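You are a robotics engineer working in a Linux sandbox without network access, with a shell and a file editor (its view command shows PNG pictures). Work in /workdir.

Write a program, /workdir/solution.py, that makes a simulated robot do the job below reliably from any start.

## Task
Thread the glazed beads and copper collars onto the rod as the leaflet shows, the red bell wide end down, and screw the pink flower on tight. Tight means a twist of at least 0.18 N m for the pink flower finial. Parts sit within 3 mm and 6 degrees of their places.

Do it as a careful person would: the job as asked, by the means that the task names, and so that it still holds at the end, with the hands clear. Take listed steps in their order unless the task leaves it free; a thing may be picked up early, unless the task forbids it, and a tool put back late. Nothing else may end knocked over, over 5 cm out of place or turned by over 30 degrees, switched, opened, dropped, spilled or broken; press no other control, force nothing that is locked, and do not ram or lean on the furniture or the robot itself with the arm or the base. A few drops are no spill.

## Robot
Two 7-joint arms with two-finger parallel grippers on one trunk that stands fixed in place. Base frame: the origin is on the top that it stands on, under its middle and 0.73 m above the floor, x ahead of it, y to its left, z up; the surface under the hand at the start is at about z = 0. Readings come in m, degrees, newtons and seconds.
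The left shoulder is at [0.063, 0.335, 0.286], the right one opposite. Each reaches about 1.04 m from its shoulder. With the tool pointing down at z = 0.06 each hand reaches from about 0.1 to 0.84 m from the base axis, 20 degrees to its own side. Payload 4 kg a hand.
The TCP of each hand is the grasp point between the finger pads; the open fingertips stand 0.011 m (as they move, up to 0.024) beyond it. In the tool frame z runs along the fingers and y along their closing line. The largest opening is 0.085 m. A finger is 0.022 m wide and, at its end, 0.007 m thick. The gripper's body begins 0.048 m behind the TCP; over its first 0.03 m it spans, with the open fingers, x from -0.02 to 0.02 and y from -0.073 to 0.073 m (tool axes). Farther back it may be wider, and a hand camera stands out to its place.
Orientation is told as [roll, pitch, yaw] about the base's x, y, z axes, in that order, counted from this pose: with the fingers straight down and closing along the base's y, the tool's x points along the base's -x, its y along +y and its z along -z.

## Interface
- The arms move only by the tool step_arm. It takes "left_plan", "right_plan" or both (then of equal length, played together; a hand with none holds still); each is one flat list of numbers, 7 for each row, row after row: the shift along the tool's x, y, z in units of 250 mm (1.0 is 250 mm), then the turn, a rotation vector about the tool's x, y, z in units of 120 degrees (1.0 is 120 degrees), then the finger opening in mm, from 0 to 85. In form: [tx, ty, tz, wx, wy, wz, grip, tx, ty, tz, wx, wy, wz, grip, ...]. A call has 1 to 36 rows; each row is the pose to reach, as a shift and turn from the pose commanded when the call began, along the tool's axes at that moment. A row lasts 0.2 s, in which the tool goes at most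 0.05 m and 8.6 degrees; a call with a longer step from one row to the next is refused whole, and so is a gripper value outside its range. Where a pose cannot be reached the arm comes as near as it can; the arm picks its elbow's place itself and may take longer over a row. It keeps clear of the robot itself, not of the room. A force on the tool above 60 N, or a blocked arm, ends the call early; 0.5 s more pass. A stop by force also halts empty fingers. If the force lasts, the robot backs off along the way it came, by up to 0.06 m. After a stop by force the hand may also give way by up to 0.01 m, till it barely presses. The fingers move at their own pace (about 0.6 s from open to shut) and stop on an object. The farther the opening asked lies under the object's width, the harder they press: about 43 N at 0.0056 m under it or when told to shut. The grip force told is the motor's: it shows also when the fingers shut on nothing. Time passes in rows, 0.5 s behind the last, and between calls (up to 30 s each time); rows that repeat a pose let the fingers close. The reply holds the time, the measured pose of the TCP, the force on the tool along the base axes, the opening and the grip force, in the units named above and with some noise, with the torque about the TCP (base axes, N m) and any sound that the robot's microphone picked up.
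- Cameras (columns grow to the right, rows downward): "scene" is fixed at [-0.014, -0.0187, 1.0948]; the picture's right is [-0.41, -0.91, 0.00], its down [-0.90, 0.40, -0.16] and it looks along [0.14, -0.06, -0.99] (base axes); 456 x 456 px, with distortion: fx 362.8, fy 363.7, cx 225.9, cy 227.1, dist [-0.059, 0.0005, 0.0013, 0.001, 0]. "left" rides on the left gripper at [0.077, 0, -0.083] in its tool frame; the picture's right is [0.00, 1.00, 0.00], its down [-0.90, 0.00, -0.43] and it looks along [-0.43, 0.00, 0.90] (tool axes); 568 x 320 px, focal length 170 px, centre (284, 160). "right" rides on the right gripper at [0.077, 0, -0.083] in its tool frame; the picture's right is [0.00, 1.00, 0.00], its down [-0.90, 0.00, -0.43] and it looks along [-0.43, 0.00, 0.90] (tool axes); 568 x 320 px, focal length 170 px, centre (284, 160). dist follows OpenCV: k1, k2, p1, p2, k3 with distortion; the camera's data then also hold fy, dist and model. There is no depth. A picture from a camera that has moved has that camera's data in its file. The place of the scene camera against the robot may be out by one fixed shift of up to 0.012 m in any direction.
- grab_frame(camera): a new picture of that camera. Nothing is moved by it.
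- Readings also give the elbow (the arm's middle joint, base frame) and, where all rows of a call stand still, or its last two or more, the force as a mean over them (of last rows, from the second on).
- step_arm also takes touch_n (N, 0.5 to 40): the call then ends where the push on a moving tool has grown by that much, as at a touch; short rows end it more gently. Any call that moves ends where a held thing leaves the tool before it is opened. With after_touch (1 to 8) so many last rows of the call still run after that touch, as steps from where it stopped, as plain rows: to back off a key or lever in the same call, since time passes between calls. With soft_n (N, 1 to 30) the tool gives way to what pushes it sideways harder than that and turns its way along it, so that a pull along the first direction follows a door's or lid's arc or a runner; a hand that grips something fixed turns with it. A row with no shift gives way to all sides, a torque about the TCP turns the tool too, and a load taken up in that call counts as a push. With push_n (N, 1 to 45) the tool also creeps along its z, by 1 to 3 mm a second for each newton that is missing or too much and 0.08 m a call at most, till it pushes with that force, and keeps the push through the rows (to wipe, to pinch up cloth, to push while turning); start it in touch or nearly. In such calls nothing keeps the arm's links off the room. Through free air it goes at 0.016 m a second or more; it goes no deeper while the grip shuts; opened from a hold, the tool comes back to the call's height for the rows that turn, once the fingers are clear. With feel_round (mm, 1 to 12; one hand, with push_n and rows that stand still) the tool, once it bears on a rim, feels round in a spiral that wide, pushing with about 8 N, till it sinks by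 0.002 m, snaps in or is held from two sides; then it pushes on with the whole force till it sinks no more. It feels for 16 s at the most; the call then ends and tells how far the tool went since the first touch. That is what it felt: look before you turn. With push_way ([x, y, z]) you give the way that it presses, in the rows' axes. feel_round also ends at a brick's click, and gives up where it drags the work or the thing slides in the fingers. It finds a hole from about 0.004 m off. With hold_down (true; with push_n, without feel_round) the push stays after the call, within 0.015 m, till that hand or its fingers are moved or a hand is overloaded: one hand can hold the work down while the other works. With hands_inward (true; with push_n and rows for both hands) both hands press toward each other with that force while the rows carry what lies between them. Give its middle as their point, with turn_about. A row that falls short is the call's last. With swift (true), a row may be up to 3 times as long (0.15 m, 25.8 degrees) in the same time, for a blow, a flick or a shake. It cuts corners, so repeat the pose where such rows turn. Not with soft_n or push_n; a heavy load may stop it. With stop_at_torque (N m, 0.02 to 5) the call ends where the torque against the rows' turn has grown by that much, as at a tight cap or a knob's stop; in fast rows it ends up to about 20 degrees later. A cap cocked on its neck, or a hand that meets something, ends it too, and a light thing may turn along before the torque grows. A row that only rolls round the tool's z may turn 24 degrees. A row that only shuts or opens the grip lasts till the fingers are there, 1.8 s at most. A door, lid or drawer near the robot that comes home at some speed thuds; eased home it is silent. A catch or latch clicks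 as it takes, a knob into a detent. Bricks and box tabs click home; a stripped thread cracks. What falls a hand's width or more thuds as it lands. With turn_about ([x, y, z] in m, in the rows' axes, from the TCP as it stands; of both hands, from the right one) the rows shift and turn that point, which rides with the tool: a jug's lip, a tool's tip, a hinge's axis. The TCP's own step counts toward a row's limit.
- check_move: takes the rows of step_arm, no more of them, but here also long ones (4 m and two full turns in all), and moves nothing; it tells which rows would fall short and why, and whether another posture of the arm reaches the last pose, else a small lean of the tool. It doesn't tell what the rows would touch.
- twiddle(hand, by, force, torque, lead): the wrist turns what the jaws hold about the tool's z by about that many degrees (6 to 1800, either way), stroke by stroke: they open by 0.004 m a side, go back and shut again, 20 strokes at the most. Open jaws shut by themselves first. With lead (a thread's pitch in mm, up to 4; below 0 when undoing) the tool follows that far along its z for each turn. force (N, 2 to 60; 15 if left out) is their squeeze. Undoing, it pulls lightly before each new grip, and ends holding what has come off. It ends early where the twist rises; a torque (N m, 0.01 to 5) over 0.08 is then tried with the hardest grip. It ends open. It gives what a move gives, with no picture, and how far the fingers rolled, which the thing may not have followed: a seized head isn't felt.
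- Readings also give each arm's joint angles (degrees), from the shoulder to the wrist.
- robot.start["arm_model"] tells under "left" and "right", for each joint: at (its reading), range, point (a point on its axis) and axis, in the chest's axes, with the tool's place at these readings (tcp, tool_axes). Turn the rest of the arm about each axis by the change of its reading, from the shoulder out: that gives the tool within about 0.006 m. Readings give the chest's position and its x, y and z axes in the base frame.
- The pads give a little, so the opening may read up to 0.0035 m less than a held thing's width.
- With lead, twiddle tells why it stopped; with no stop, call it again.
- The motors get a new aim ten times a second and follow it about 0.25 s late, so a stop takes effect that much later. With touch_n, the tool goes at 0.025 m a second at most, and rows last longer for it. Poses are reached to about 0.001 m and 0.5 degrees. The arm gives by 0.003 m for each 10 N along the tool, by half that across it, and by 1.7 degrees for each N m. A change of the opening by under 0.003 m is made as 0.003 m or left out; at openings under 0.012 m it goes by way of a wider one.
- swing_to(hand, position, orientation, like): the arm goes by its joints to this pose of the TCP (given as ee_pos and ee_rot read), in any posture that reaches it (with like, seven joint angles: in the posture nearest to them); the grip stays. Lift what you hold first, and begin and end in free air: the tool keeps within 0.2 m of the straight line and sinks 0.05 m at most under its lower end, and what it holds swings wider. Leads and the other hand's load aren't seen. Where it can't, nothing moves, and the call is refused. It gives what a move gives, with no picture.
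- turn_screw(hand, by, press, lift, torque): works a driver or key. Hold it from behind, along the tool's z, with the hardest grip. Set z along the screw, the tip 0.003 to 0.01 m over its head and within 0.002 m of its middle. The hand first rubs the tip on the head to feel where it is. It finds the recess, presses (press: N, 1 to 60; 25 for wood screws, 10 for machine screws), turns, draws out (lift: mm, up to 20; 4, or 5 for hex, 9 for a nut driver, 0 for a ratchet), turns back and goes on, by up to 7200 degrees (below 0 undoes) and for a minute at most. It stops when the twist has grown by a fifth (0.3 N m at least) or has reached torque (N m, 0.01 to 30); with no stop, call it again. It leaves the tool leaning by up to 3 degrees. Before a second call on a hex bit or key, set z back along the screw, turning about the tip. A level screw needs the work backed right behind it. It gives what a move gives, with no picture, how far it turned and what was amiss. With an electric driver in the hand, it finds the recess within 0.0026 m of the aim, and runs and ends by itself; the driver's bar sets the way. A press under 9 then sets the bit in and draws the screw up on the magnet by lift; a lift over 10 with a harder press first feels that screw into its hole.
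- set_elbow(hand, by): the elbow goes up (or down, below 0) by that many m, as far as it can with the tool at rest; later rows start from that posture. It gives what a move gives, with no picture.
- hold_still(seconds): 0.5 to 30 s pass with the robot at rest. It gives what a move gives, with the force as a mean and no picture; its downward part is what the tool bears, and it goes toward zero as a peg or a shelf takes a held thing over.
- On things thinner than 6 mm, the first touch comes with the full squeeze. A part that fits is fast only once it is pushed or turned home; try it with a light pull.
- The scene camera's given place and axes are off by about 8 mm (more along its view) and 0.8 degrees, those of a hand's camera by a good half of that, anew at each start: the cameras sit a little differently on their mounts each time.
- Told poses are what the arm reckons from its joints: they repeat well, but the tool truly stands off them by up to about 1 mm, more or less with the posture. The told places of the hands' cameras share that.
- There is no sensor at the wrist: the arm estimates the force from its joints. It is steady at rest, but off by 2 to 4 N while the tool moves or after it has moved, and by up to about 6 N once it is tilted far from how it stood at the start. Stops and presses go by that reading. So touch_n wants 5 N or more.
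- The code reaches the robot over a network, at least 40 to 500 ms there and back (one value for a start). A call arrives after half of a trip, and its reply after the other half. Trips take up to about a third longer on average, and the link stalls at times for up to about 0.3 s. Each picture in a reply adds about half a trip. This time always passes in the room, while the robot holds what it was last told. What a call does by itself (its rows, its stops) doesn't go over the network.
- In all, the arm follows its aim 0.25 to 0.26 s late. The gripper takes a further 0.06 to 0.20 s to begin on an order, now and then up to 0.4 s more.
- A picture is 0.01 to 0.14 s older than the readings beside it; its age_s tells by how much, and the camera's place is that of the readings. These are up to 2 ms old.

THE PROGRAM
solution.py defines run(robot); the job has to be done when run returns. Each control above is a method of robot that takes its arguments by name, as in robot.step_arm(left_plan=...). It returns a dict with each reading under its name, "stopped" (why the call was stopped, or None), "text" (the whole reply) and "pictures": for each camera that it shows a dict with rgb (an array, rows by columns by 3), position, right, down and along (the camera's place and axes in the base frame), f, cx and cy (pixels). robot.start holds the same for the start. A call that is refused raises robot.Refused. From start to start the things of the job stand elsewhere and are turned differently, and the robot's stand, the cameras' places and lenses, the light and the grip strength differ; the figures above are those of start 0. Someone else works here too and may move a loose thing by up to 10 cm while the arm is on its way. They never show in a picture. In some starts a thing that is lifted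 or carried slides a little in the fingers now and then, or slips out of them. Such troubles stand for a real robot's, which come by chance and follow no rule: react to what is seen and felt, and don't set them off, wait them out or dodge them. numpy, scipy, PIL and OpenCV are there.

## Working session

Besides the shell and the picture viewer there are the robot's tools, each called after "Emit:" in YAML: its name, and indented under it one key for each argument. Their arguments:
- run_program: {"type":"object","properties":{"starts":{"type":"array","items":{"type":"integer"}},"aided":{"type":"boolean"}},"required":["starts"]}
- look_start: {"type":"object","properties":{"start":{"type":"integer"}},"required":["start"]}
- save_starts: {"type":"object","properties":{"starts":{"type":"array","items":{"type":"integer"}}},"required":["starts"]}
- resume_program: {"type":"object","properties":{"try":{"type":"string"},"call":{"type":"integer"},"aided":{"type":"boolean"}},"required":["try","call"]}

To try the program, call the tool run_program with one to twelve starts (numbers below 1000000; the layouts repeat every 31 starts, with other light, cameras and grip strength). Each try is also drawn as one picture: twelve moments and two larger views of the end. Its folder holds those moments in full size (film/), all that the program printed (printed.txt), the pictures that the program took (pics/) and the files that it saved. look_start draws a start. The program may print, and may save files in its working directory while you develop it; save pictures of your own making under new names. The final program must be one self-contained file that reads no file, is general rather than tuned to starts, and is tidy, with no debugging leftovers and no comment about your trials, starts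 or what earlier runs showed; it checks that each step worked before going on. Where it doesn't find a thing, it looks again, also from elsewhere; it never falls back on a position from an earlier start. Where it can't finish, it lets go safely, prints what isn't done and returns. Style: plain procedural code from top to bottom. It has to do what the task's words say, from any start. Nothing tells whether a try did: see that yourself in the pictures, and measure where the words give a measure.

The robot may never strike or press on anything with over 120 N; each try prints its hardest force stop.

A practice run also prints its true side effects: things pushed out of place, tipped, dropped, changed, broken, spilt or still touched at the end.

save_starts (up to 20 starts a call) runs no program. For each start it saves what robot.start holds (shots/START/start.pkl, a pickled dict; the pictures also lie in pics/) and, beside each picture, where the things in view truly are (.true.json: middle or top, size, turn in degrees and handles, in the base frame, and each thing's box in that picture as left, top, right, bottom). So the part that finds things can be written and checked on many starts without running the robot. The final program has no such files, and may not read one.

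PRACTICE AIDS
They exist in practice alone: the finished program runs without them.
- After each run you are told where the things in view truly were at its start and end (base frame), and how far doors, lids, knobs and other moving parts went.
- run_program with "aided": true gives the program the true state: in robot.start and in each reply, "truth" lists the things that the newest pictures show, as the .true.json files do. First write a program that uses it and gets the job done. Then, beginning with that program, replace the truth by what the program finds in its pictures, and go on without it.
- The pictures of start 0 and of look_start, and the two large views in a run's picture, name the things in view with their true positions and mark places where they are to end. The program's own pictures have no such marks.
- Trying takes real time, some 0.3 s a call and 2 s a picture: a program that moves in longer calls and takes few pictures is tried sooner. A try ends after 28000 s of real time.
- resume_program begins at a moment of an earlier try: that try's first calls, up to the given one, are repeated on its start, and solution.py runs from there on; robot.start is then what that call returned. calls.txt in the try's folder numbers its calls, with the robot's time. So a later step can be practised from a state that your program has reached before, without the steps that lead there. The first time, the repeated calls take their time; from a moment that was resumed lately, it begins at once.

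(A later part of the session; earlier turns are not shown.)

View /workdir/work/a.png

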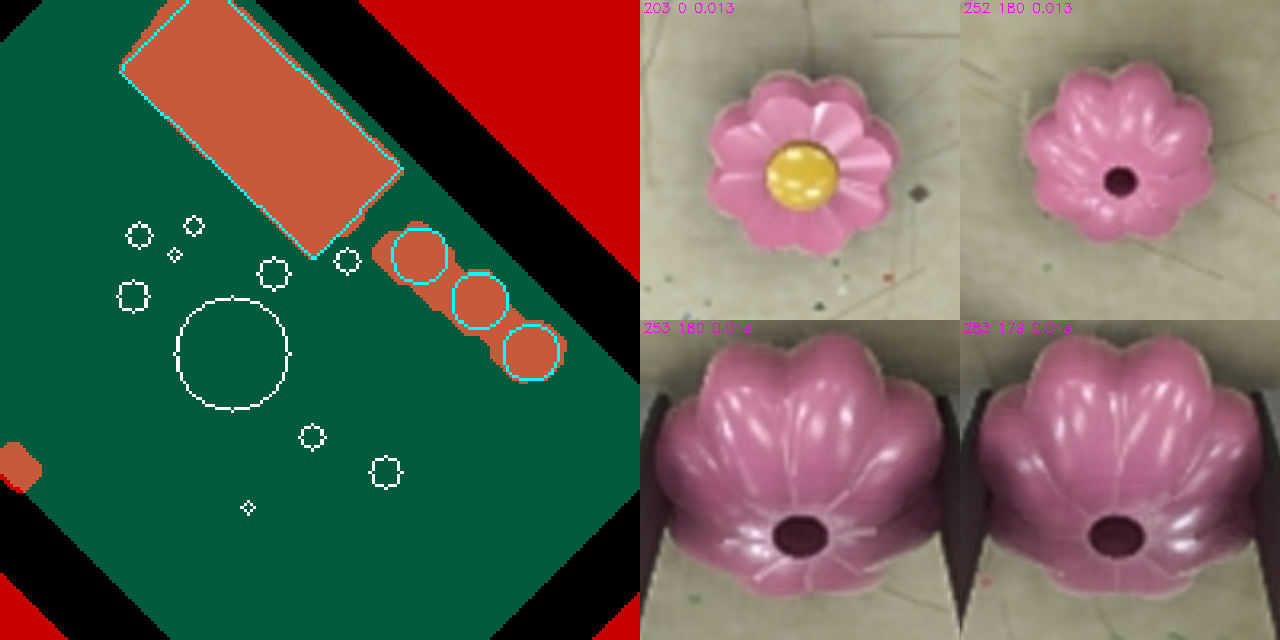

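```bash
cd /workdir; ls; wc -l src/*.py; cat src/a_head.py src/b_geom.py
```

```text
pics
runs
shots
solution.py
src
start0
work
   94 src/a_head.py
  203 src/b_geom.py
  160 src/c_find.py
  139 src/c_fit.py
  116 src/d_motion.py
  363 src/e_task.py
 1075 total
"""Build the ceramic totem: thread the beads and collars in the leaflet's order, screw the flower on.

The hand cameras find the parts. Each bead is held with the hand leaning over, so that the rod
passes beside the gripper and the bead is guided all the way down instead of being let fall.
Lengths are in m and angles in degrees; places are in the base frame unless said otherwise.
"""
import cv2
import numpy as np
from scipy import ndimage
from scipy.optimize import least_squares
from scipy.spatial.transform import Rotation

# ---------------------------------------------------------------- the kit

# The leaflet's steps, from the base up.
ORDER = ["blue", "collar", "yellow", "green", "collar", "red", "white", "collar", "purple",
         "orange", "flower"]

# Width, height, and the height at which the pads should bear.
SIZE = {"blue": (0.056, 0.028, 0.014), "collar": (0.021, 0.011, 0.008),
        "yellow": (0.048, 0.038, 0.019), "green": (0.056, 0.016, 0.008),
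        "red": (0.052, 0.028, 0.006), "white": (0.042, 0.024, 0.012),
        "purple": (0.044, 0.026, 0.013), "orange": (0.036, 0.018, 0.009),
        "flower": (0.051, 0.026, 0.014), "base": (0.18, 0.032, 0.0)}
BASE_TOP, ROD_SHOULDER, ROD_TOP = 0.032, 0.241, 0.256
ROD_RADIUS, THREAD_RADIUS, PITCH_MM = 0.00485, 0.00375, 1.25
TABLE = np.array([0.8, 1.2])
TALLEST = 0.27              # nothing on the table is higher

# Outlines, and the rings that show from above (holes, rims), as (height, radius) in mm.
PROFILE = {"blue": [(0, 23.5), (1.5, 27.2), (24, 27.8), (28, 9.0)],
           "collar": [(0, 9.7), (1, 10.4), (11, 10.1)],
           "yellow": [(0, 15.4), (6, 21.9), (13, 23.5), (25, 23.2), (32, 22.1), (38, 17.7)],
           "green": [(0, 18.0), (3, 27.0), (8, 27.9), (12, 27.7), (16, 8.8)],
           "red": [(0, 22.9), (3, 26.0), (7, 26.0), (14, 23.9), (21, 19.7), (28, 12.5)],
           "white": [(0, 17.6), (1.5, 20.7), (22, 20.9), (24, 17.3)],
           "purple": [(0, 15.5), (6, 20.4), (13, 21.5), (20, 21.0), (26, 17.4)],
           "orange": [(0, 14.1), (4, 17.0), (9, 17.7), (14, 17.2), (18, 14.6)],
           "flower": [(0, 9.8), (5, 18.7), (11, 25.3), (18, 23.7), (22, 23.0), (26, 5.0)],
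           "base": [(0, 89.0), (4, 90.0), (27, 86.5), (32, 81.0)]}
MARKS = {"blue": [(26.0, 5.4)], "collar": [(9.7, 5.5)], "yellow": [(37.4, 5.5)],
         "green": [(14.2, 5.5)], "red": [(27.2, 5.3)], "white": [(22.7, 5.4), (22.0, 21.1)],
         "purple": [(25.1, 5.4)], "orange": [(16.7, 5.6)], "flower": [(22.6, 9.0)]}

# Hue (middle, half range), then the ranges of saturation and of brightness against the table.
# "table" takes in its shadows and glare; "bare" is what can be nothing but the table.
COLOUR = {"blue": (222, 16, 0.2, 1, 0.2, 2), "purple": (272, 32, 0.17, 1, 0.2, 2),
          "green": (130, 35, 0.17, 1, 0.2, 2), "yellow": (47, 10, 0.4, 1, 0.3, 2),
          "orange": (24, 10, 0.36, 1, 0.25, 2), "collar": (24, 14, 0.33, 1, 0.05, 2),
          "red": (3, 11, 0.3, 1, 0.2, 2), "flower": (335, 20, 0.17, 0.6, 0.3, 2),
          "white": (0, 180, 0, 0.12, 1.05, 2), "base": (0, 180, 0, 0.09, 0.4, 1.0),
          "table": (50, 22, 0.08, 0.33, 0.5, 1.4), "bare": (48, 20, 0.095, 0.33, 0.75, 1.45)}
TABLE_TINT = np.float32([1.07, 1.03, 0.9])
TONES = np.float32([[0.2, 0.2, 0.2], [0.7, -0.7, 0.0], [0.4, 0.4, -0.8]])   # edges are sought in these
CLEAR_EDGE = 8.0            # change of tone per pixel that counts as a clear edge
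SURE = 0.4                  # squared scores of its sightings that a thing has to gather

# ---------------------------------------------------------------- the robot

HANDS = ("left", "right")
SIDE = {"left": 1.0, "right": -1.0}
SHOULDER = np.array([0.06, 0.33, 0.286])        # the left one; the right arm is its mirror image
UPPER_ARM, FOREARM, WRIST_TO_TCP = 0.4208, 0.3143, 0.3095
JOINT_LIMITS = np.array([175.0, 126.0, 175.0, 145.0, 175.0, 117.0, 175.0])
CAMERA_ON_TOOL = np.array([0.077, 0.0, -0.083])
UP = np.array([0.0, 0.0, 1.0])

# Corners of one fully opened pad, in the tool frame.
PAD = np.array([[side * x, y, z] for side in (1, -1) for y in (0.0428, 0.0491)
                for x, z in ((0.0112, -0.02625), (0.0112, 0.00515), (0.01038, 0.0082),
                             (0.00815, 0.01043), (0.0051, 0.01125))])

LEAN = 35.0                 # with this lean of the hand the rod passes beside it
TIP_GAP = 0.002             # fingertips above whatever the part stands on
SPARE_OPENING = 0.016       # jaws wider than the part on the way in
SQUEEZE = 0.012             # jaws told to be narrower than the part that they hold
HOVER = 0.075               # height above the grip from which a part is looked at
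TRAVEL_Z = 0.36             # height of the TCP between places
TWIST = 0.45                # N m at the wrist; 0.18 is asked, and the wrist's reading runs high

MAP_CELL, MAP_CORNER, MAP_SHAPE = 0.005, np.array([-0.4, -0.9]), (290, 360)

# Poses (x, y, z, azimuth, lean) of the left hand; the right one takes their mirror images.
PARKED = (0.20, 0.58, 0.42, 60, -5)
MIDWAY = (0.42, 0.25, 0.42, 0, 0)
SURVEY = [(0.45, 0.33, 0.42, 140, -12), (0.36, 0.14, 0.44, -75, -12), (0.24, 0.13, 0.42, 0, -8),
          (0.36, 0.26, 0.36, 60, 30), PARKED]
SEARCH = [(0.55, 0.50, 0.38, 170, 0), (0.55, 0.05, 0.38, 140, 5), (0.20, 0.20, 0.40, 20, 10),
          (0.20, 0.50, 0.40, -20, -10), (0.45, 0.45, 0.40, -140, 10)]

# Where a hole feels for the rod: so many steps from the tip as seen, at an angle to the camera.
FEEL = [(0.0, 0)] + [(steps, turn + angle) for steps, turn in ((1.0, 0), (1.7, 30), (2.0, 0))
                     for angle in (0, 180, 60, 240, 120, 300)]
TRIES = 6                   # for each step


# ---------------------------------------------------------------- hand and arm geometry

def outward(azimuth):
    """The level unit vector at this angle from the base's x."""
    return np.array([np.cos(np.radians(azimuth)), np.sin(np.radians(azimuth)), 0.0])


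def aim(azimuth, lean):
    """Tool axes (columns) with the camera toward the azimuth and the wrist leaning that way."""
    sin, cos = np.sin(np.radians(lean)), np.cos(np.radians(lean))
    x = cos * outward(azimuth) - sin * UP
    z = -sin * outward(azimuth) - cos * UP
    return np.column_stack([x, np.cross(z, x), z])


def fingertip(opening):
    """How far the fingertips stand beyond the TCP: they swing on an arc."""
    return np.sqrt(0.05715 ** 2 - (opening / 2 - 0.0057) ** 2) - 0.03287


def pad_point(width, height, lean):
    """Where on the pads (tool frame) a thing is held that is widest at this height."""
    sin, cos = np.sin(np.radians(lean)), np.cos(np.radians(lean))
    room = height - TIP_GAP
    x = np.sign(sin) * max(0.0, 0.011 - room / max(2 * abs(sin), 1e-6))
    return np.array([x, 0.0, fingertip(width) - (room - (0.011 - abs(x)) * abs(sin)) / cos])


def box_points(x, y, z, spacing):
    """Points that fill a box given by its three ranges."""
    ticks = [np.linspace(a, b, int(np.ceil(abs(b - a) / spacing)) + 1) for a, b in (x, y, z)]
    return np.stack(np.meshgrid(*ticks), -1).reshape(-1, 3)


def hand_points(opening, width):
    """Points (tool frame) on the hand while it shuts from an opening to a width."""
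    inner, outer, tip = width / 2, opening / 2, fingertip(width)
    finger = np.vstack([
        box_points((-0.011, 0.011), (inner, outer + 0.007), (tip - 0.018, tip), 0.009),
        box_points((-0.011, 0.011), (inner, outer + 0.013), (tip - 0.04, tip - 0.018), 0.012),
        box_points((-0.016, 0.016), (inner, outer + 0.03), (-0.04, -0.022), 0.02),
        box_points((-0.02, 0.02), (0.0, 0.07), (-0.09, -0.05), 0.02)])
    turn = np.radians(np.arange(0, 360, 30))
    wrist = [np.column_stack([r * np.cos(turn), r * np.sin(turn), np.full(12, -back)])
             for back, r in ((0.1, 0.04), (0.13, 0.04), (0.16, 0.04), (0.19, 0.04), (0.22, 0.046),
                             (0.25, 0.05), (0.28, 0.06), (0.31, 0.065), (0.35, 0.05))]
    camera = box_points((0.067, 0.098), (-0.014, 0.014), (-0.115, -0.085), 0.016)
    socket = box_points((-0.053, -0.04), (-0.018, 0.018), (-0.12, -0.085), 0.02)
    module = box_points((0.04, 0.082), (-0.048, 0.048), (-0.172, -0.135), 0.025)
    return np.vstack([finger, finger * [1, -1, 1], camera, socket, module] + wrist)


def zyz_angles(frames):
    """The turns about z, y and z (the middle one positive) that make up these frames."""
    first = np.arctan2(frames[:, 1, 2], frames[:, 0, 2])
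    middle = np.arccos(np.clip(frames[:, 2, 2], -1, 1))
    last = np.arctan2(frames[:, 2, 1], -frames[:, 2, 0])
    return np.degrees([first, middle, last])


def wrap(angle):
    return (angle + 180.0) % 360.0 - 180.0


def unit(vectors):
    return vectors / np.maximum(np.linalg.norm(vectors, axis=-1, keepdims=True), 1e-12)


def postures(hand, places, axes, swivel):
    """Joint angles, elbows and wrists for TCP places, the elbow swung from upright by swivel."""
    mirror = np.array([1.0, SIDE[hand], 1.0])
    axes = axes * np.outer(mirror, mirror)
    wrist = places * mirror - WRIST_TO_TCP * axes[:, 2]
    span = np.linalg.norm(wrist - SHOULDER, axis=1, keepdims=True)
    line = (wrist - SHOULDER) / span
    above = unit(UP - line * line[:, 2:])
    swung = np.cos(np.radians(swivel)) * above + np.sin(np.radians(swivel)) * np.cross(line, above)
    cos = np.clip((UPPER_ARM ** 2 + span ** 2 - FOREARM ** 2) / (2 * UPPER_ARM * span), -1, 1)
    upper = cos * line + np.sqrt(1 - cos ** 2) * swung
    elbow = SHOULDER + UPPER_ARM * upper
    fore = unit(wrist - elbow)
    hinge = np.cross(swung, line)
    j1, j2, j3 = zyz_angles(np.stack([np.cross(hinge, upper), hinge, upper], -1))
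    back = np.abs(j3) > 90
    j1, j2, j3 = wrap(j1 + 180 * back), np.where(back, -j2, j2), wrap(j3 + 180 * back)
    j4 = np.degrees(np.arccos(np.clip(np.sum(upper * fore, 1), -1, 1)))
    j5, j6, j7 = zyz_angles(np.stack([np.cross(hinge, fore), hinge, fore], 1) @ (axes * [-1, -1, 1]))
    return np.column_stack([-j1, j2, j3, j4, j5, j6, j7]), elbow * mirror, wrist * mirror


# ---------------------------------------------------------------- clearances

def gap_to_cylinder(points, centre, radius, top):
    """Distance of points from an upright cylinder that stands on the table."""
    side = np.hypot(points[..., 0] - centre[0], points[..., 1] - centre[1]) - radius
    over = points[..., 2] - top
    return np.where((side > 0) & (over > 0), np.hypot(side, over), np.maximum(side, over))


def gap_to_box(points, low, high):
    beyond = np.maximum(np.array(low) - points, points - np.array(high))
    return np.linalg.norm(np.maximum(beyond, 0), axis=-1) + np.minimum(beyond.max(-1), 0)


def gap_to_rod(points, start, end, radius):
    start, along = np.array(start), np.array(end) - np.array(start)
    share = np.clip((points - start) @ along / (along @ along), 0, 1)
    return np.linalg.norm(points - start - share[..., None] * along, axis=-1) - radius


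def gap_to_trunk(points):
    """Distance from the robot's fixed pieces: the camera mast and the two arm columns."""
    folded = np.stack([points[..., 0], np.abs(points[..., 1]), points[..., 2]], -1)
    return np.min([gap_to_cylinder(points, (0, 0), 0.051, 0.06),
                   gap_to_box(points, (-0.13, -0.027, 0.06), (0.072, 0.027, 0.098)),
                   gap_to_rod(points, (-0.01, 0, 0.09), (-0.16, 0, 0.75), 0.02),
                   gap_to_cylinder(folded, SHOULDER, 0.047, 0.2),
                   gap_to_rod(folded, SHOULDER - 0.06 * UP, SHOULDER, 0.065),
                   gap_to_box(folded, (0.0, 0.3, 0.0), (0.06, 0.36, 0.09))], axis=0)


def map_cells(points):
    """The map's row and column under each point."""
    cells = np.rint((points[..., :2] - MAP_CORNER) / MAP_CELL).astype(int)
    return tuple(np.moveaxis(np.clip(cells, 0, np.array(MAP_SHAPE) - 1), -1, 0))


def gap_to_things(job, points, but=None):
    """Distance from the loose parts and from the totem, leaving out one of them."""
    gaps = [np.ones(points.shape[:-1])]
    for thing in job["parts"] + [job["base"]]:
        if thing is not but:
            width, height, _ = SIZE[thing["kind"]]
            gaps.append(gap_to_cylinder(points, thing["at"], width / 2, thing["at"][2] + height / 2))
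            if thing is job["base"]:
                gaps.append(gap_to_cylinder(points, thing["at"], 0.03, TALLEST))
    return np.min(gaps, axis=0)


def gap_to_room(job, points, but=None):
    """Distance from all that stands on the table: the kit, what is on the map, and the trunk."""
    return np.min([gap_to_things(job, points, but), gap_to_trunk(points) - 0.002,
                   np.maximum(job["room"][map_cells(points)], points[..., 2] - TALLEST)], axis=0)


def best_posture(hand, places, axes):
    """The strain of the easiest way for the arm to follow these places, and its joint angles."""
    best = (np.inf, None)
    for swivel in (0, -25, 25, -50, 50):
        joints, elbows, wrists = postures(hand, places, axes, swivel)
        spare = JOINT_LIMITS - np.abs(joints)
        if spare.min() < 2 or joints[:, 3].min() < 15:
            continue
        if len(places) > 1 and np.abs(np.diff(joints[:, 4:], axis=0)).max() > 70:
            continue
        shoulder = SHOULDER * [1, SIDE[hand], 1]
        share = np.linspace(0, 1, 6)[:, None, None]
        links = np.vstack([elbows + share * (wrists - elbows),
                           elbows + 0.5 * share * (shoulder - elbows)])
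        room = gap_to_trunk(links).min() - 0.05
        if room < 0 or elbows[:, 2].min() < TALLEST + 0.08:
            continue
        strain = (abs(swivel) / 50 + np.sum(np.maximum(0, 1 - spare.min(0) / 20) ** 2) * 2
                  + max(0, 1 - joints[:, 5].min() / 30) + max(0, 1 - joints[:, 3].min() / 45)
                  + max(0, 1 - room / 0.04))
        if strain < best[0]:
            best = (strain, joints)
    return best


def way_out(grip_at, azimuth, slant):
    """The TCP's places from a grip up to the travel height, backing off at first by slant."""
    hover = grip_at + HOVER * UP + slant * outward(azimuth)
    top = np.array([hover[0], hover[1], TRAVEL_Z])
    return np.array([grip_at, (grip_at + hover) / 2] + list(np.linspace(hover, top, 5)))


def plan_grips(job, part, leans, hands=HANDS, slants=(0.0, 0.05), but=None):
    """Ways to take a part (or put it) where it is said to be, the safest first."""
    width, height, bears = SIZE[part["kind"]]
    shape = hand_points(width + SPARE_OPENING, width)
    contact = part["at"] + (bears - height / 2) * UP
    grips = []
    for lean in leans:
        for azimuth in range(0, 360, 10):
            axes = aim(azimuth, lean)
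            grip_at = contact - axes @ pad_point(width, bears, lean)
            for slant in slants:
                way = way_out(grip_at, azimuth, slant)
                gap = gap_to_room(job, way[:, None] + shape @ axes.T, but or part).min()
                if gap < 0.002:
                    continue
                for hand in hands:
                    strain, joints = best_posture(hand, way, axes)
                    if joints is not None:
                        cost = strain + 4 * max(0, 1 - gap / 0.02) ** 2 + 10 * slant
                        grips.append({"hand": hand, "azimuth": azimuth, "lean": lean, "axes": axes,
                                      "way": way, "joints": joints[-1], "gap": gap, "cost": cost})
                if gap > 0.02:
                    break
    return sorted(grips, key=lambda grip: grip["cost"])
```

```bash
cd /workdir; cat src/c_fit.py src/c_find.py
```

```text
# ---------------------------------------------------------------- pictures and outlines

def view_of(job, hand, picture):
    """A hand camera's picture with what is needed to measure in it."""
    rgb = np.asarray(picture["rgb"], np.float32)
    view = {"hand": hand, "rgb": rgb, "tone": rgb @ TONES.T, "f": picture["f"],
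            "middle": np.array([picture["cx"], picture["cy"]]) - 0.5,
            "tcp": place_of(job, hand), "tool": axes_of(job, hand),
            "told_at": place_of(job, hand) + axes_of(job, hand) @ CAMERA_ON_TOOL,
            "told_axes": Rotation.from_matrix(np.column_stack(
                [picture["right"], picture["down"], picture["along"]])).as_matrix()}
    return add_colours(mounted(view, job["mount"][hand]))


def mounted(view, mount):
    """The view with its camera shifted and turned from the told place, in the camera's axes."""
    return dict(view, at=view["told_at"] + view["told_axes"] @ mount[:3],
                axes=view["told_axes"] @ Rotation.from_rotvec(mount[3:]).as_matrix())


def project(view, points):
    local = (points - view["at"]) @ view["axes"]
    return view["middle"] + view["f"] * local[..., :2] / np.maximum(local[..., 2:], 1e-3)


def cast(view, pixels, height):
    """Where the lines of sight through pixels meet a level plane."""
    flat = (pixels - view["middle"]) / view["f"]
    rays = np.concatenate([flat, np.ones_like(flat[..., :1])], -1) @ view["axes"].T
    return view["at"] + rays * (height - view["at"][2]) / np.minimum(rays[..., 2:], -1e-3)


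def sample(image, pixels):
    """The image's values at pixels, which come in rows and columns; 0 outside of it."""
    return cv2.remap(image, pixels.astype(np.float32), None, cv2.INTER_LINEAR)


def in_picture(view, pixels, margin):
    size = np.array(view["rgb"].shape[1::-1])
    return np.all((pixels > margin) & (pixels < size - 1 - margin), -1)


def across(axis):
    """Two unit vectors square to an axis and to each other."""
    first = unit(np.cross(axis, np.eye(3)[np.argmin(np.abs(axis))]))
    return np.array([first, np.cross(axis, first)])


def rings(thing, profile):
    """Points on a round thing, from its (height, radius) pairs in mm."""
    turn = np.radians(np.arange(0, 360, 7.5))
    circle = np.column_stack([np.cos(turn), np.sin(turn)]) @ across(thing["up"])
    foot = thing["at"] - thing["up"] * SIZE[thing["kind"]][1] / 2
    return np.vstack([foot + (z * thing["up"] + r * circle) / 1000 for z, r in profile])


def hull(view, points, count):
    """So many points spread along the outline of a convex thing, and its normals in the picture."""
    pixels = project(view, points)
    corners = cv2.convexHull(pixels.astype(np.float32), returnPoints=False)[:, 0]
    corners = np.append(corners, corners[0])
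    sides = np.diff(pixels[corners], axis=0)
    run = np.append(0, np.cumsum(np.linalg.norm(sides, axis=1)))
    stops = (np.arange(count) + 0.5) * run[-1] / count
    on = np.column_stack([np.interp(stops, run, points[corners, i]) for i in range(3)])
    return on, unit(sides[np.searchsorted(run, stops) - 1][:, ::-1] * [1, -1])


def outline(view, thing):
    """Points where a thing shows an edge in this view, and the edges' normals."""
    kind, sight = thing["kind"], unit(view["at"] - thing["at"])
    if kind == "pads":
        pieces = [hull(view, thing["at"] + PAD * [1, side, 1] @ view["tool"].T, 64)
                  for side in (1, -1)]
    else:
        pieces = [hull(view, rings(thing, PROFILE[kind]), 64)]
    if "bare" in thing:
        shaft = thing["at"] + np.linspace(thing["bare"], ROD_TOP - 0.002, 40)[:, None] * thing["up"]
        shaft -= thing["up"] * BASE_TOP / 2
        radius = np.where(shaft[:, 2:] > ROD_SHOULDER, THREAD_RADIUS, ROD_RADIUS)
        for side in (1, -1):
            way = side * unit(np.cross(thing["up"], sight))
            normal = unit(project(view, shaft + 0.001 * way) - project(view, shaft))
            lengthwise = unit(np.diff(project(view, shaft[[0, -1]]), axis=0))
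            pieces.append((shaft + radius * way,
                           unit(normal - lengthwise * (normal @ lengthwise.T))))
    elif sight @ thing["up"] > 0.45:
        pieces += [hull(view, rings(thing, [ring]), 24) for ring in MARKS.get(kind, [])]
    points, normals = (np.vstack(both) for both in zip(*pieces))
    seen = in_picture(view, project(view, points), 3)
    return points[seen], normals[seen]


def edges(view, pixels, normals, reach):
    """How far along each normal the clearest edge lies (px), and how clear it is."""
    steps = np.arange(-reach - 1, reach + 1.1, 0.5)
    tones = sample(view["tone"], pixels[:, None] + steps[:, None] * normals[:, None])
    change = np.linalg.norm(tones[:, 2:] - tones[:, :-2], axis=-1)
    rows, steps = np.arange(len(pixels)), steps[1:-1]
    best = 1 + np.argmax((change / (1 + (steps / reach) ** 2))[:, 1:-1], axis=1)
    before, peak, after = (change[rows, best + i] for i in (-1, 0, 1))
    lean = 0.5 * (after - before) / np.maximum(2 * peak - before - after, 1e-3)
    return steps[best] + 0.5 * np.clip(lean, -1, 1), peak


def fit(views, thing, slack, tilt=0.0, reaches=(5, 3, 2, 2)):
    """Move a thing till its outline lies on the edges in the views.

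    slack tells how far it may be off along x, y and z, and tilt by what angle. The result's
    "match" is the share of the outline that ends up on a clear edge."""
    thing = dict(thing, match=0.0)
    spread = np.maximum(np.append(slack, np.full(2, np.radians(tilt))), 1e-6)
    gone, hinges = np.zeros(5), across(thing["up"])
    for reach in reaches:
        rates, offsets, clear = [], [], []
        for view in views:
            points, normals = outline(view, thing)
            if len(points) == 0:
                return thing
            pixels = project(view, points)
            moves = list(np.eye(3)) + [np.cross(hinge, points - thing["at"]) for hinge in hinges]
            rates.append(np.column_stack([np.sum((project(view, points + 1e-5 * move) - pixels)
                                                 * normals, 1) / 1e-5 for move in moves]))
            offset, change = edges(view, pixels, normals, reach)
            offsets.append(offset)
            clear.append(np.clip(change / CLEAR_EDGE, 0, 1) ** 2)
        rates, offsets, clear = np.vstack(rates), np.hstack(offsets), np.hstack(clear)
        step = np.zeros(5)
        for scale in reach * np.array([1.0, 0.5, 0.25, 0.25]):
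            weight = clear / (1 + ((offsets - rates @ step) / scale) ** 2) ** 2
            step = np.linalg.solve(rates.T * weight @ rates + np.diag(spread ** -2),
                                   rates.T @ (weight * offsets) - gone / spread ** 2)
        gone += step
        thing.update(at=thing["at"] + step[:3],
                     up=Rotation.from_rotvec(step[3:] @ hinges).apply(thing["up"]),
                     match=np.mean(clear * (np.abs(offsets - rates @ step) < 0.8)))
    return thing


# ---------------------------------------------------------------- finding things

def map_points(height, cell=MAP_CELL):
    """The middles of the map's cells at a height."""
    x, y = np.meshgrid(*(corner + np.arange(0, count * MAP_CELL, cell)
                         for corner, count in zip(MAP_CORNER, MAP_SHAPE)), indexing="ij")
    return np.stack([x, y, np.full(x.shape, height)], -1)


def add_colours(view):
    """Give the view its hue, saturation and brightness, balanced by the table top in it."""
    rgb = view["rgb"]
    pixels = project(view, box_points((0.1, 0.55), (-0.45, 0.45), (0, 0), 0.01))
    seen = sample(rgb, pixels[None])[0]
    seen = seen[(seen[:, 1] > 70) & (np.abs(seen[:, 0] - 1.03 * seen[:, 1]) < 0.13 * seen[:, 1])
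                & (np.abs(seen[:, 2] - 0.86 * seen[:, 1]) < 0.1 * seen[:, 1])]
    table = np.median(seen, axis=0) if len(seen) > 30 else 155 * TABLE_TINT
    balanced = rgb * TABLE_TINT / table
    view["hsv"] = cv2.cvtColor(balanced, cv2.COLOR_RGB2HSV)
    view["hsv"][..., 2] = balanced.mean(-1)
    return view


def coloured(view, kind):
    """1 where the picture has the colour of this kind of thing, else 0."""
    hue, spread, pale, vivid, dark, bright = COLOUR[kind]
    if kind not in view:
        h, s, v = np.moveaxis(view["hsv"], -1, 0)
        view[kind] = np.float32((np.abs(wrap(h - hue)) <= spread) & (s >= pale) & (s <= vivid)
                                & (v >= dark) & (v <= bright))
    return view[kind]


def share(view, thing, image, inner, outer):
    """The mean of an image between two scaled copies of a thing's outline."""
    rim = project(view, hull(view, rings(thing, PROFILE[thing["kind"]]), 32)[0])
    middle = rim.mean(0)
    return sample(image, middle + np.linspace(inner, outer, 4)[:, None, None] * (rim - middle)).mean()


def likeness(view, thing):
    """From 0 to 1: how well outline and colour suit the thing, with bare table round it."""
    return (thing["match"] * share(view, thing, coloured(view, thing["kind"]), 0.55, 0.85)
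            * share(view, thing, coloured(view, "table"), 1.25, 1.6))


def spot(view, kind):
    """The things of a kind that this view seems to show standing on the table."""
    width, height, _ = SIZE[kind]
    cell = min(width / 8, 0.006)
    grid = map_points(height / 2, cell)
    plan = sample(coloured(view, kind), project(view, grid))
    blob = (cv2.GaussianBlur(plan, (0, 0), 0.3 * width / cell)
            - cv2.GaussianBlur(plan, (0, 0), 0.6 * width / cell))
    found = []
    for at in grid[(blob > 0.15) & (blob == ndimage.maximum_filter(blob, int(width / cell)))]:
        thing = {"kind": kind, "at": at, "up": UP}
        if (unit(view["at"] - at)[2] > 0.4 and in_picture(view, project(view, at), 5)
                and share(view, thing, coloured(view, "table"), 1.4, 1.7) > 0.3):
            thing = fit([view], thing, (0.01, 0.01, 0.0),
                        reaches=(12, 8, 5, 3, 2, 2) if kind == "base" else (5, 3, 2, 2))
            found.append(dict(thing, view=view, score=likeness(view, thing)))
    return [thing for thing in found if thing["score"] > 0.25]


def agreeing(sightings, count, within):
    """So many groups of sightings that agree on a place, the best supported first."""
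    groups = []
    while sightings and len(groups) < count:
        near = [[other for other in sightings if np.linalg.norm(other["at"] - one["at"]) < within]
                for one in sightings]
        best = max(near, key=lambda group: sum(one["score"] ** 2 for one in group))
        if sum(one["score"] ** 2 for one in best) < SURE:
            break
        groups.append(best)
        sightings = [one for one in sightings if not any(one is other for other in best)]
    return groups


def find_pads(views, mount):
    """Where the camera sees the middle between the open pads; they stay put from view to view."""
    view = dict(mounted(views[0], mount), tone=np.mean([one["tone"] for one in views], axis=0))
    pads = fit([view], {"kind": "pads", "at": view["tcp"], "up": UP}, np.full(3, 0.004),
               reaches=(8, 5, 3, 2, 2))
    return (pads["at"] - view["at"]) @ view["axes"] if pads["match"] > 0.6 else None


def calibrate(job, views):
    """Find how the cameras sit on their mounts, from the things on the table and the open pads."""
    groups = [group for kind in SIZE for group in agreeing(
        [one for view in views for one in spot(view, kind)], max(1, ORDER.count(kind)), 0.03)]
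    pixels = [[project(one["view"], one["at"]) for one in group] for group in groups]
    own = {hand: [view for view in views if view["hand"] == hand] for hand in HANDS}
    pads = {}

    def misfit(guess):
        mounts = dict(zip(HANDS, guess[:12].reshape(2, 6)))
        errors = [(project(mounted(one["view"], mounts[one["view"]["hand"]]),
                           np.append(place, one["at"][2])) - pixel) / 0.4
                  for group, seen, place in zip(groups, pixels, guess[12:].reshape(-1, 2))
                  for one, pixel in zip(group, seen)]
        for hand in HANDS:
            errors.append(mounts[hand] / np.repeat([0.005, np.radians(0.5)], 3))
            if pads.get(hand) is not None:
                view = mounted(own[hand][0], mounts[hand])
                errors.append(((view["tcp"] - view["at"]) @ view["axes"] - pads[hand]) / 5e-5)
        return np.concatenate(errors)

    guess = np.append(np.zeros(12), [group[0]["at"][:2] for group in groups])
    for _ in range(3):
        guess = least_squares(misfit, guess, loss="soft_l1", x_scale=0.005).x
        job["mount"] = dict(zip(HANDS, guess[:12].reshape(2, 6)))
        pads.update({hand: find_pads(own[hand], job["mount"][hand]) for hand in HANDS if own[hand]})
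    return [mounted(view, job["mount"][view["hand"]]) for view in views]


def locate(job, views, kind, count):
    """Up to so many things of a kind, each fitted to all the views that show it."""
    sightings = [one for view in views for one in spot(view, kind)
                 if kind == "base" or not behind_stack(job, view, one["at"])]
    things = []
    for group in agreeing(sightings, count, 0.012):
        thing = {"kind": kind, "at": np.median([one["at"] for one in group], axis=0), "up": UP}
        things.append(fit([one["view"] for one in group], thing, (0.005, 0.005, 0.0)))
    return things


def behind_stack(job, view, place):
    """Whether the line of sight to a place runs through the beads on the rod."""
    stack = job["base"]["at"] * [1, 1, 0] + np.arange(BASE_TOP, stack_top(job), 0.01)[:, None] * UP
    return bool(np.any(gap_to_rod(stack, view["at"], place, 0.02) < 0))


def stack_top(job):
    return BASE_TOP + sum(SIZE[kind][1] for kind in ORDER[:job["done"]])


def inside_table(pose, points):
    """How far points are inside the edge of a table top at (x, y, turn)."""
    axes = np.array([outward(pose[2]), outward(pose[2] + 90)])
    return np.min(TABLE / 2 - np.abs((points - [pose[0], pose[1], 0]) @ axes.T), axis=-1)


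def map_room(job, views):
    """Map how far each place is from the table's edge and from whatever else stands on it."""
    grid = map_points(0.0)
    votes = sum((sample(cv2.blur(coloured(view, "bare"), (3, 3)), project(view, grid)) > 0.8)
                & (unit(view["at"] - grid)[..., 2] > 0.4) for view in views)
    known = (gap_to_trunk(grid) < 0.03) | (gap_to_things(job, grid) < 0.02)
    patches = ndimage.label(ndimage.binary_opening((votes > 0) | known, iterations=3))[0]
    free = patches == patches[map_cells(job["base"]["at"])]
    bare = grid[free & (votes > 1)][::3]
    tables = [least_squares(lambda pose: np.minimum(inside_table(pose, bare), 0),
                            [*bare.mean(0)[:2], turn], loss="cauchy", f_scale=0.005,
                            x_scale=[0.01, 0.01, 1]) for turn in range(0, 180, 30)]
    job["edge"] = inside_table(min(tables, key=lambda table: table.cost).x, grid)
    taken = ndimage.binary_opening((job["edge"] > 0) & ~free, iterations=5) | (job["edge"] < -0.12)
    job["room"] = (ndimage.distance_transform_edt(~taken) - 1.5) * MAP_CELL
```

```bash
cd /workdir; cat src/d_motion.py
```

```text
# ---------------------------------------------------------------- moving

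class Trouble(Exception):
    """A step did not work; the message says what was seen or felt."""


def place_of(job, hand):
    return np.array(job["reading"][hand + "_ee_pos"])


def axes_of(job, hand):
    turn = Rotation.from_euler("xyz", job["reading"][hand + "_ee_rot"], degrees=True)
    return turn.as_matrix() * [-1, 1, -1]


def rows_through(job, hand, places, axes, pace):
    """Rows that take the TCP through the places, at most pace apart, turning it evenly to axes."""
    start, was = place_of(job, hand), job["axes"][hand]
    turn = np.degrees(Rotation.from_matrix(was.T @ axes).as_rotvec())
    path = [start]
    for place in places:
        count = max(np.linalg.norm(place - path[-1]) / pace,
                    np.linalg.norm(turn) / len(places) / (160 * pace), 1)
        path += list(np.linspace(path[-1], place, int(np.ceil(count)) + 1)[1:])
    return [[*(was.T @ (place - start) / 0.25), *(turn * (i + 1) / (len(path) - 1) / 120),
             job["opening"][hand]] for i, place in enumerate(path[1:])]


def flat_plan(hand, rows):
    return {hand + "_plan": [float(number) for row in rows for number in row]}


def in_reach(job, hand, places, axes=None):
    """Whether the arm could follow these places from its present posture."""
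    rows = rows_through(job, hand, places, job["axes"][hand] if axes is None else axes, 0.5)
    return "fall short" not in job["robot"].check_move(**flat_plan(hand, rows))["text"]


def move(job, hand, places, axes=None, pace=0.04, **options):
    """Go through the places in straight lines; tell whether the hand got there unstopped."""
    axes = job["axes"][hand] if axes is None else axes
    rows = rows_through(job, hand, places, axes, pace)
    job["reading"] = job["robot"].step_arm(**flat_plan(hand, rows), **options)
    off = np.degrees(Rotation.from_matrix(axes.T @ axes_of(job, hand)).magnitude())
    job["axes"][hand] = axes if off < 1.5 else axes_of(job, hand)
    return (not job["reading"]["stopped"] and off < 1.5
            and np.linalg.norm(place_of(job, hand) - places[-1]) < 0.004)


def shift(job, hand, by, **options):
    return move(job, hand, [place_of(job, hand) + by], **options)


def settle(job, hand, place, within=0.0005):
    """Take up what the arm has left over on its way to a place."""
    for _ in range(3):
        if np.linalg.norm(place_of(job, hand) - place) > within:
            move(job, hand, [place])


def set_jaws(job, hand, opening):
    """Open or shut the jaws where they are and tell how wide they then stand."""
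    job["opening"][hand] = min(85.0, 1000 * opening)
    row = [0, 0, 0, 0, 0, 0, job["opening"][hand]]
    job["reading"] = job["robot"].step_arm(**flat_plan(hand, [row, row]))
    return job["reading"][hand + "_width"]


def rise(job, hand):
    """Go straight up to the travel height."""
    climb = TRAVEL_Z - place_of(job, hand)[2]
    if climb > 0.005:
        shift(job, hand, climb * UP)
    if place_of(job, hand)[2] < TRAVEL_Z - 0.03:
        raise Trouble(f"the {hand} hand could not rise")


def swing(job, hand, place, axes, joints=None):
    """Bring a raised hand to a raised pose, in a known posture; tell whether it got there."""
    if joints is None:
        joints = best_posture(hand, place[None], axes)[1]
        joints = None if joints is None else joints[0]
    like = {} if joints is None else {"like": joints.tolist()}
    turn = Rotation.from_matrix(axes * [-1, 1, -1]).as_euler("xyz", degrees=True)
    try:
        job["reading"] = job["robot"].swing_to(hand=hand, position=place.tolist(),
                                               orientation=turn.tolist(), **like)
    except job["robot"].Refused:
        return in_reach(job, hand, [place], axes) and move(job, hand, [place], axes)
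    there = not job["reading"]["stopped"] and np.linalg.norm(place_of(job, hand) - place) < 0.01
    job["axes"][hand] = axes if there else axes_of(job, hand)
    return there


def go_to_view(job, hand, view):
    """Swing to a pose given as (x, y, z, azimuth, lean) for the left hand, mirrored for the right."""
    x, y, z, azimuth, lean = view
    rise(job, hand)
    return swing(job, hand, np.array([x, SIDE[hand] * y, z]), aim(SIDE[hand] * azimuth, lean))


def park(job, hand):
    """Put a hand away to its own side."""
    away = np.array([PARKED[0], SIDE[hand] * PARKED[1], PARKED[2]])
    if np.linalg.norm(place_of(job, hand) - away) > 0.02:
        go_to_view(job, hand, PARKED)


def travel(job, hand, place, axes, joints=None):
    """With the other hand parked, rise and swing to a raised pose, if need be by way of the middle."""
    park(job, HANDS[hand == "left"])
    rise(job, hand)
    return (swing(job, hand, place, axes, joints)
            or go_to_view(job, hand, MIDWAY) and swing(job, hand, place, axes, joints))
```

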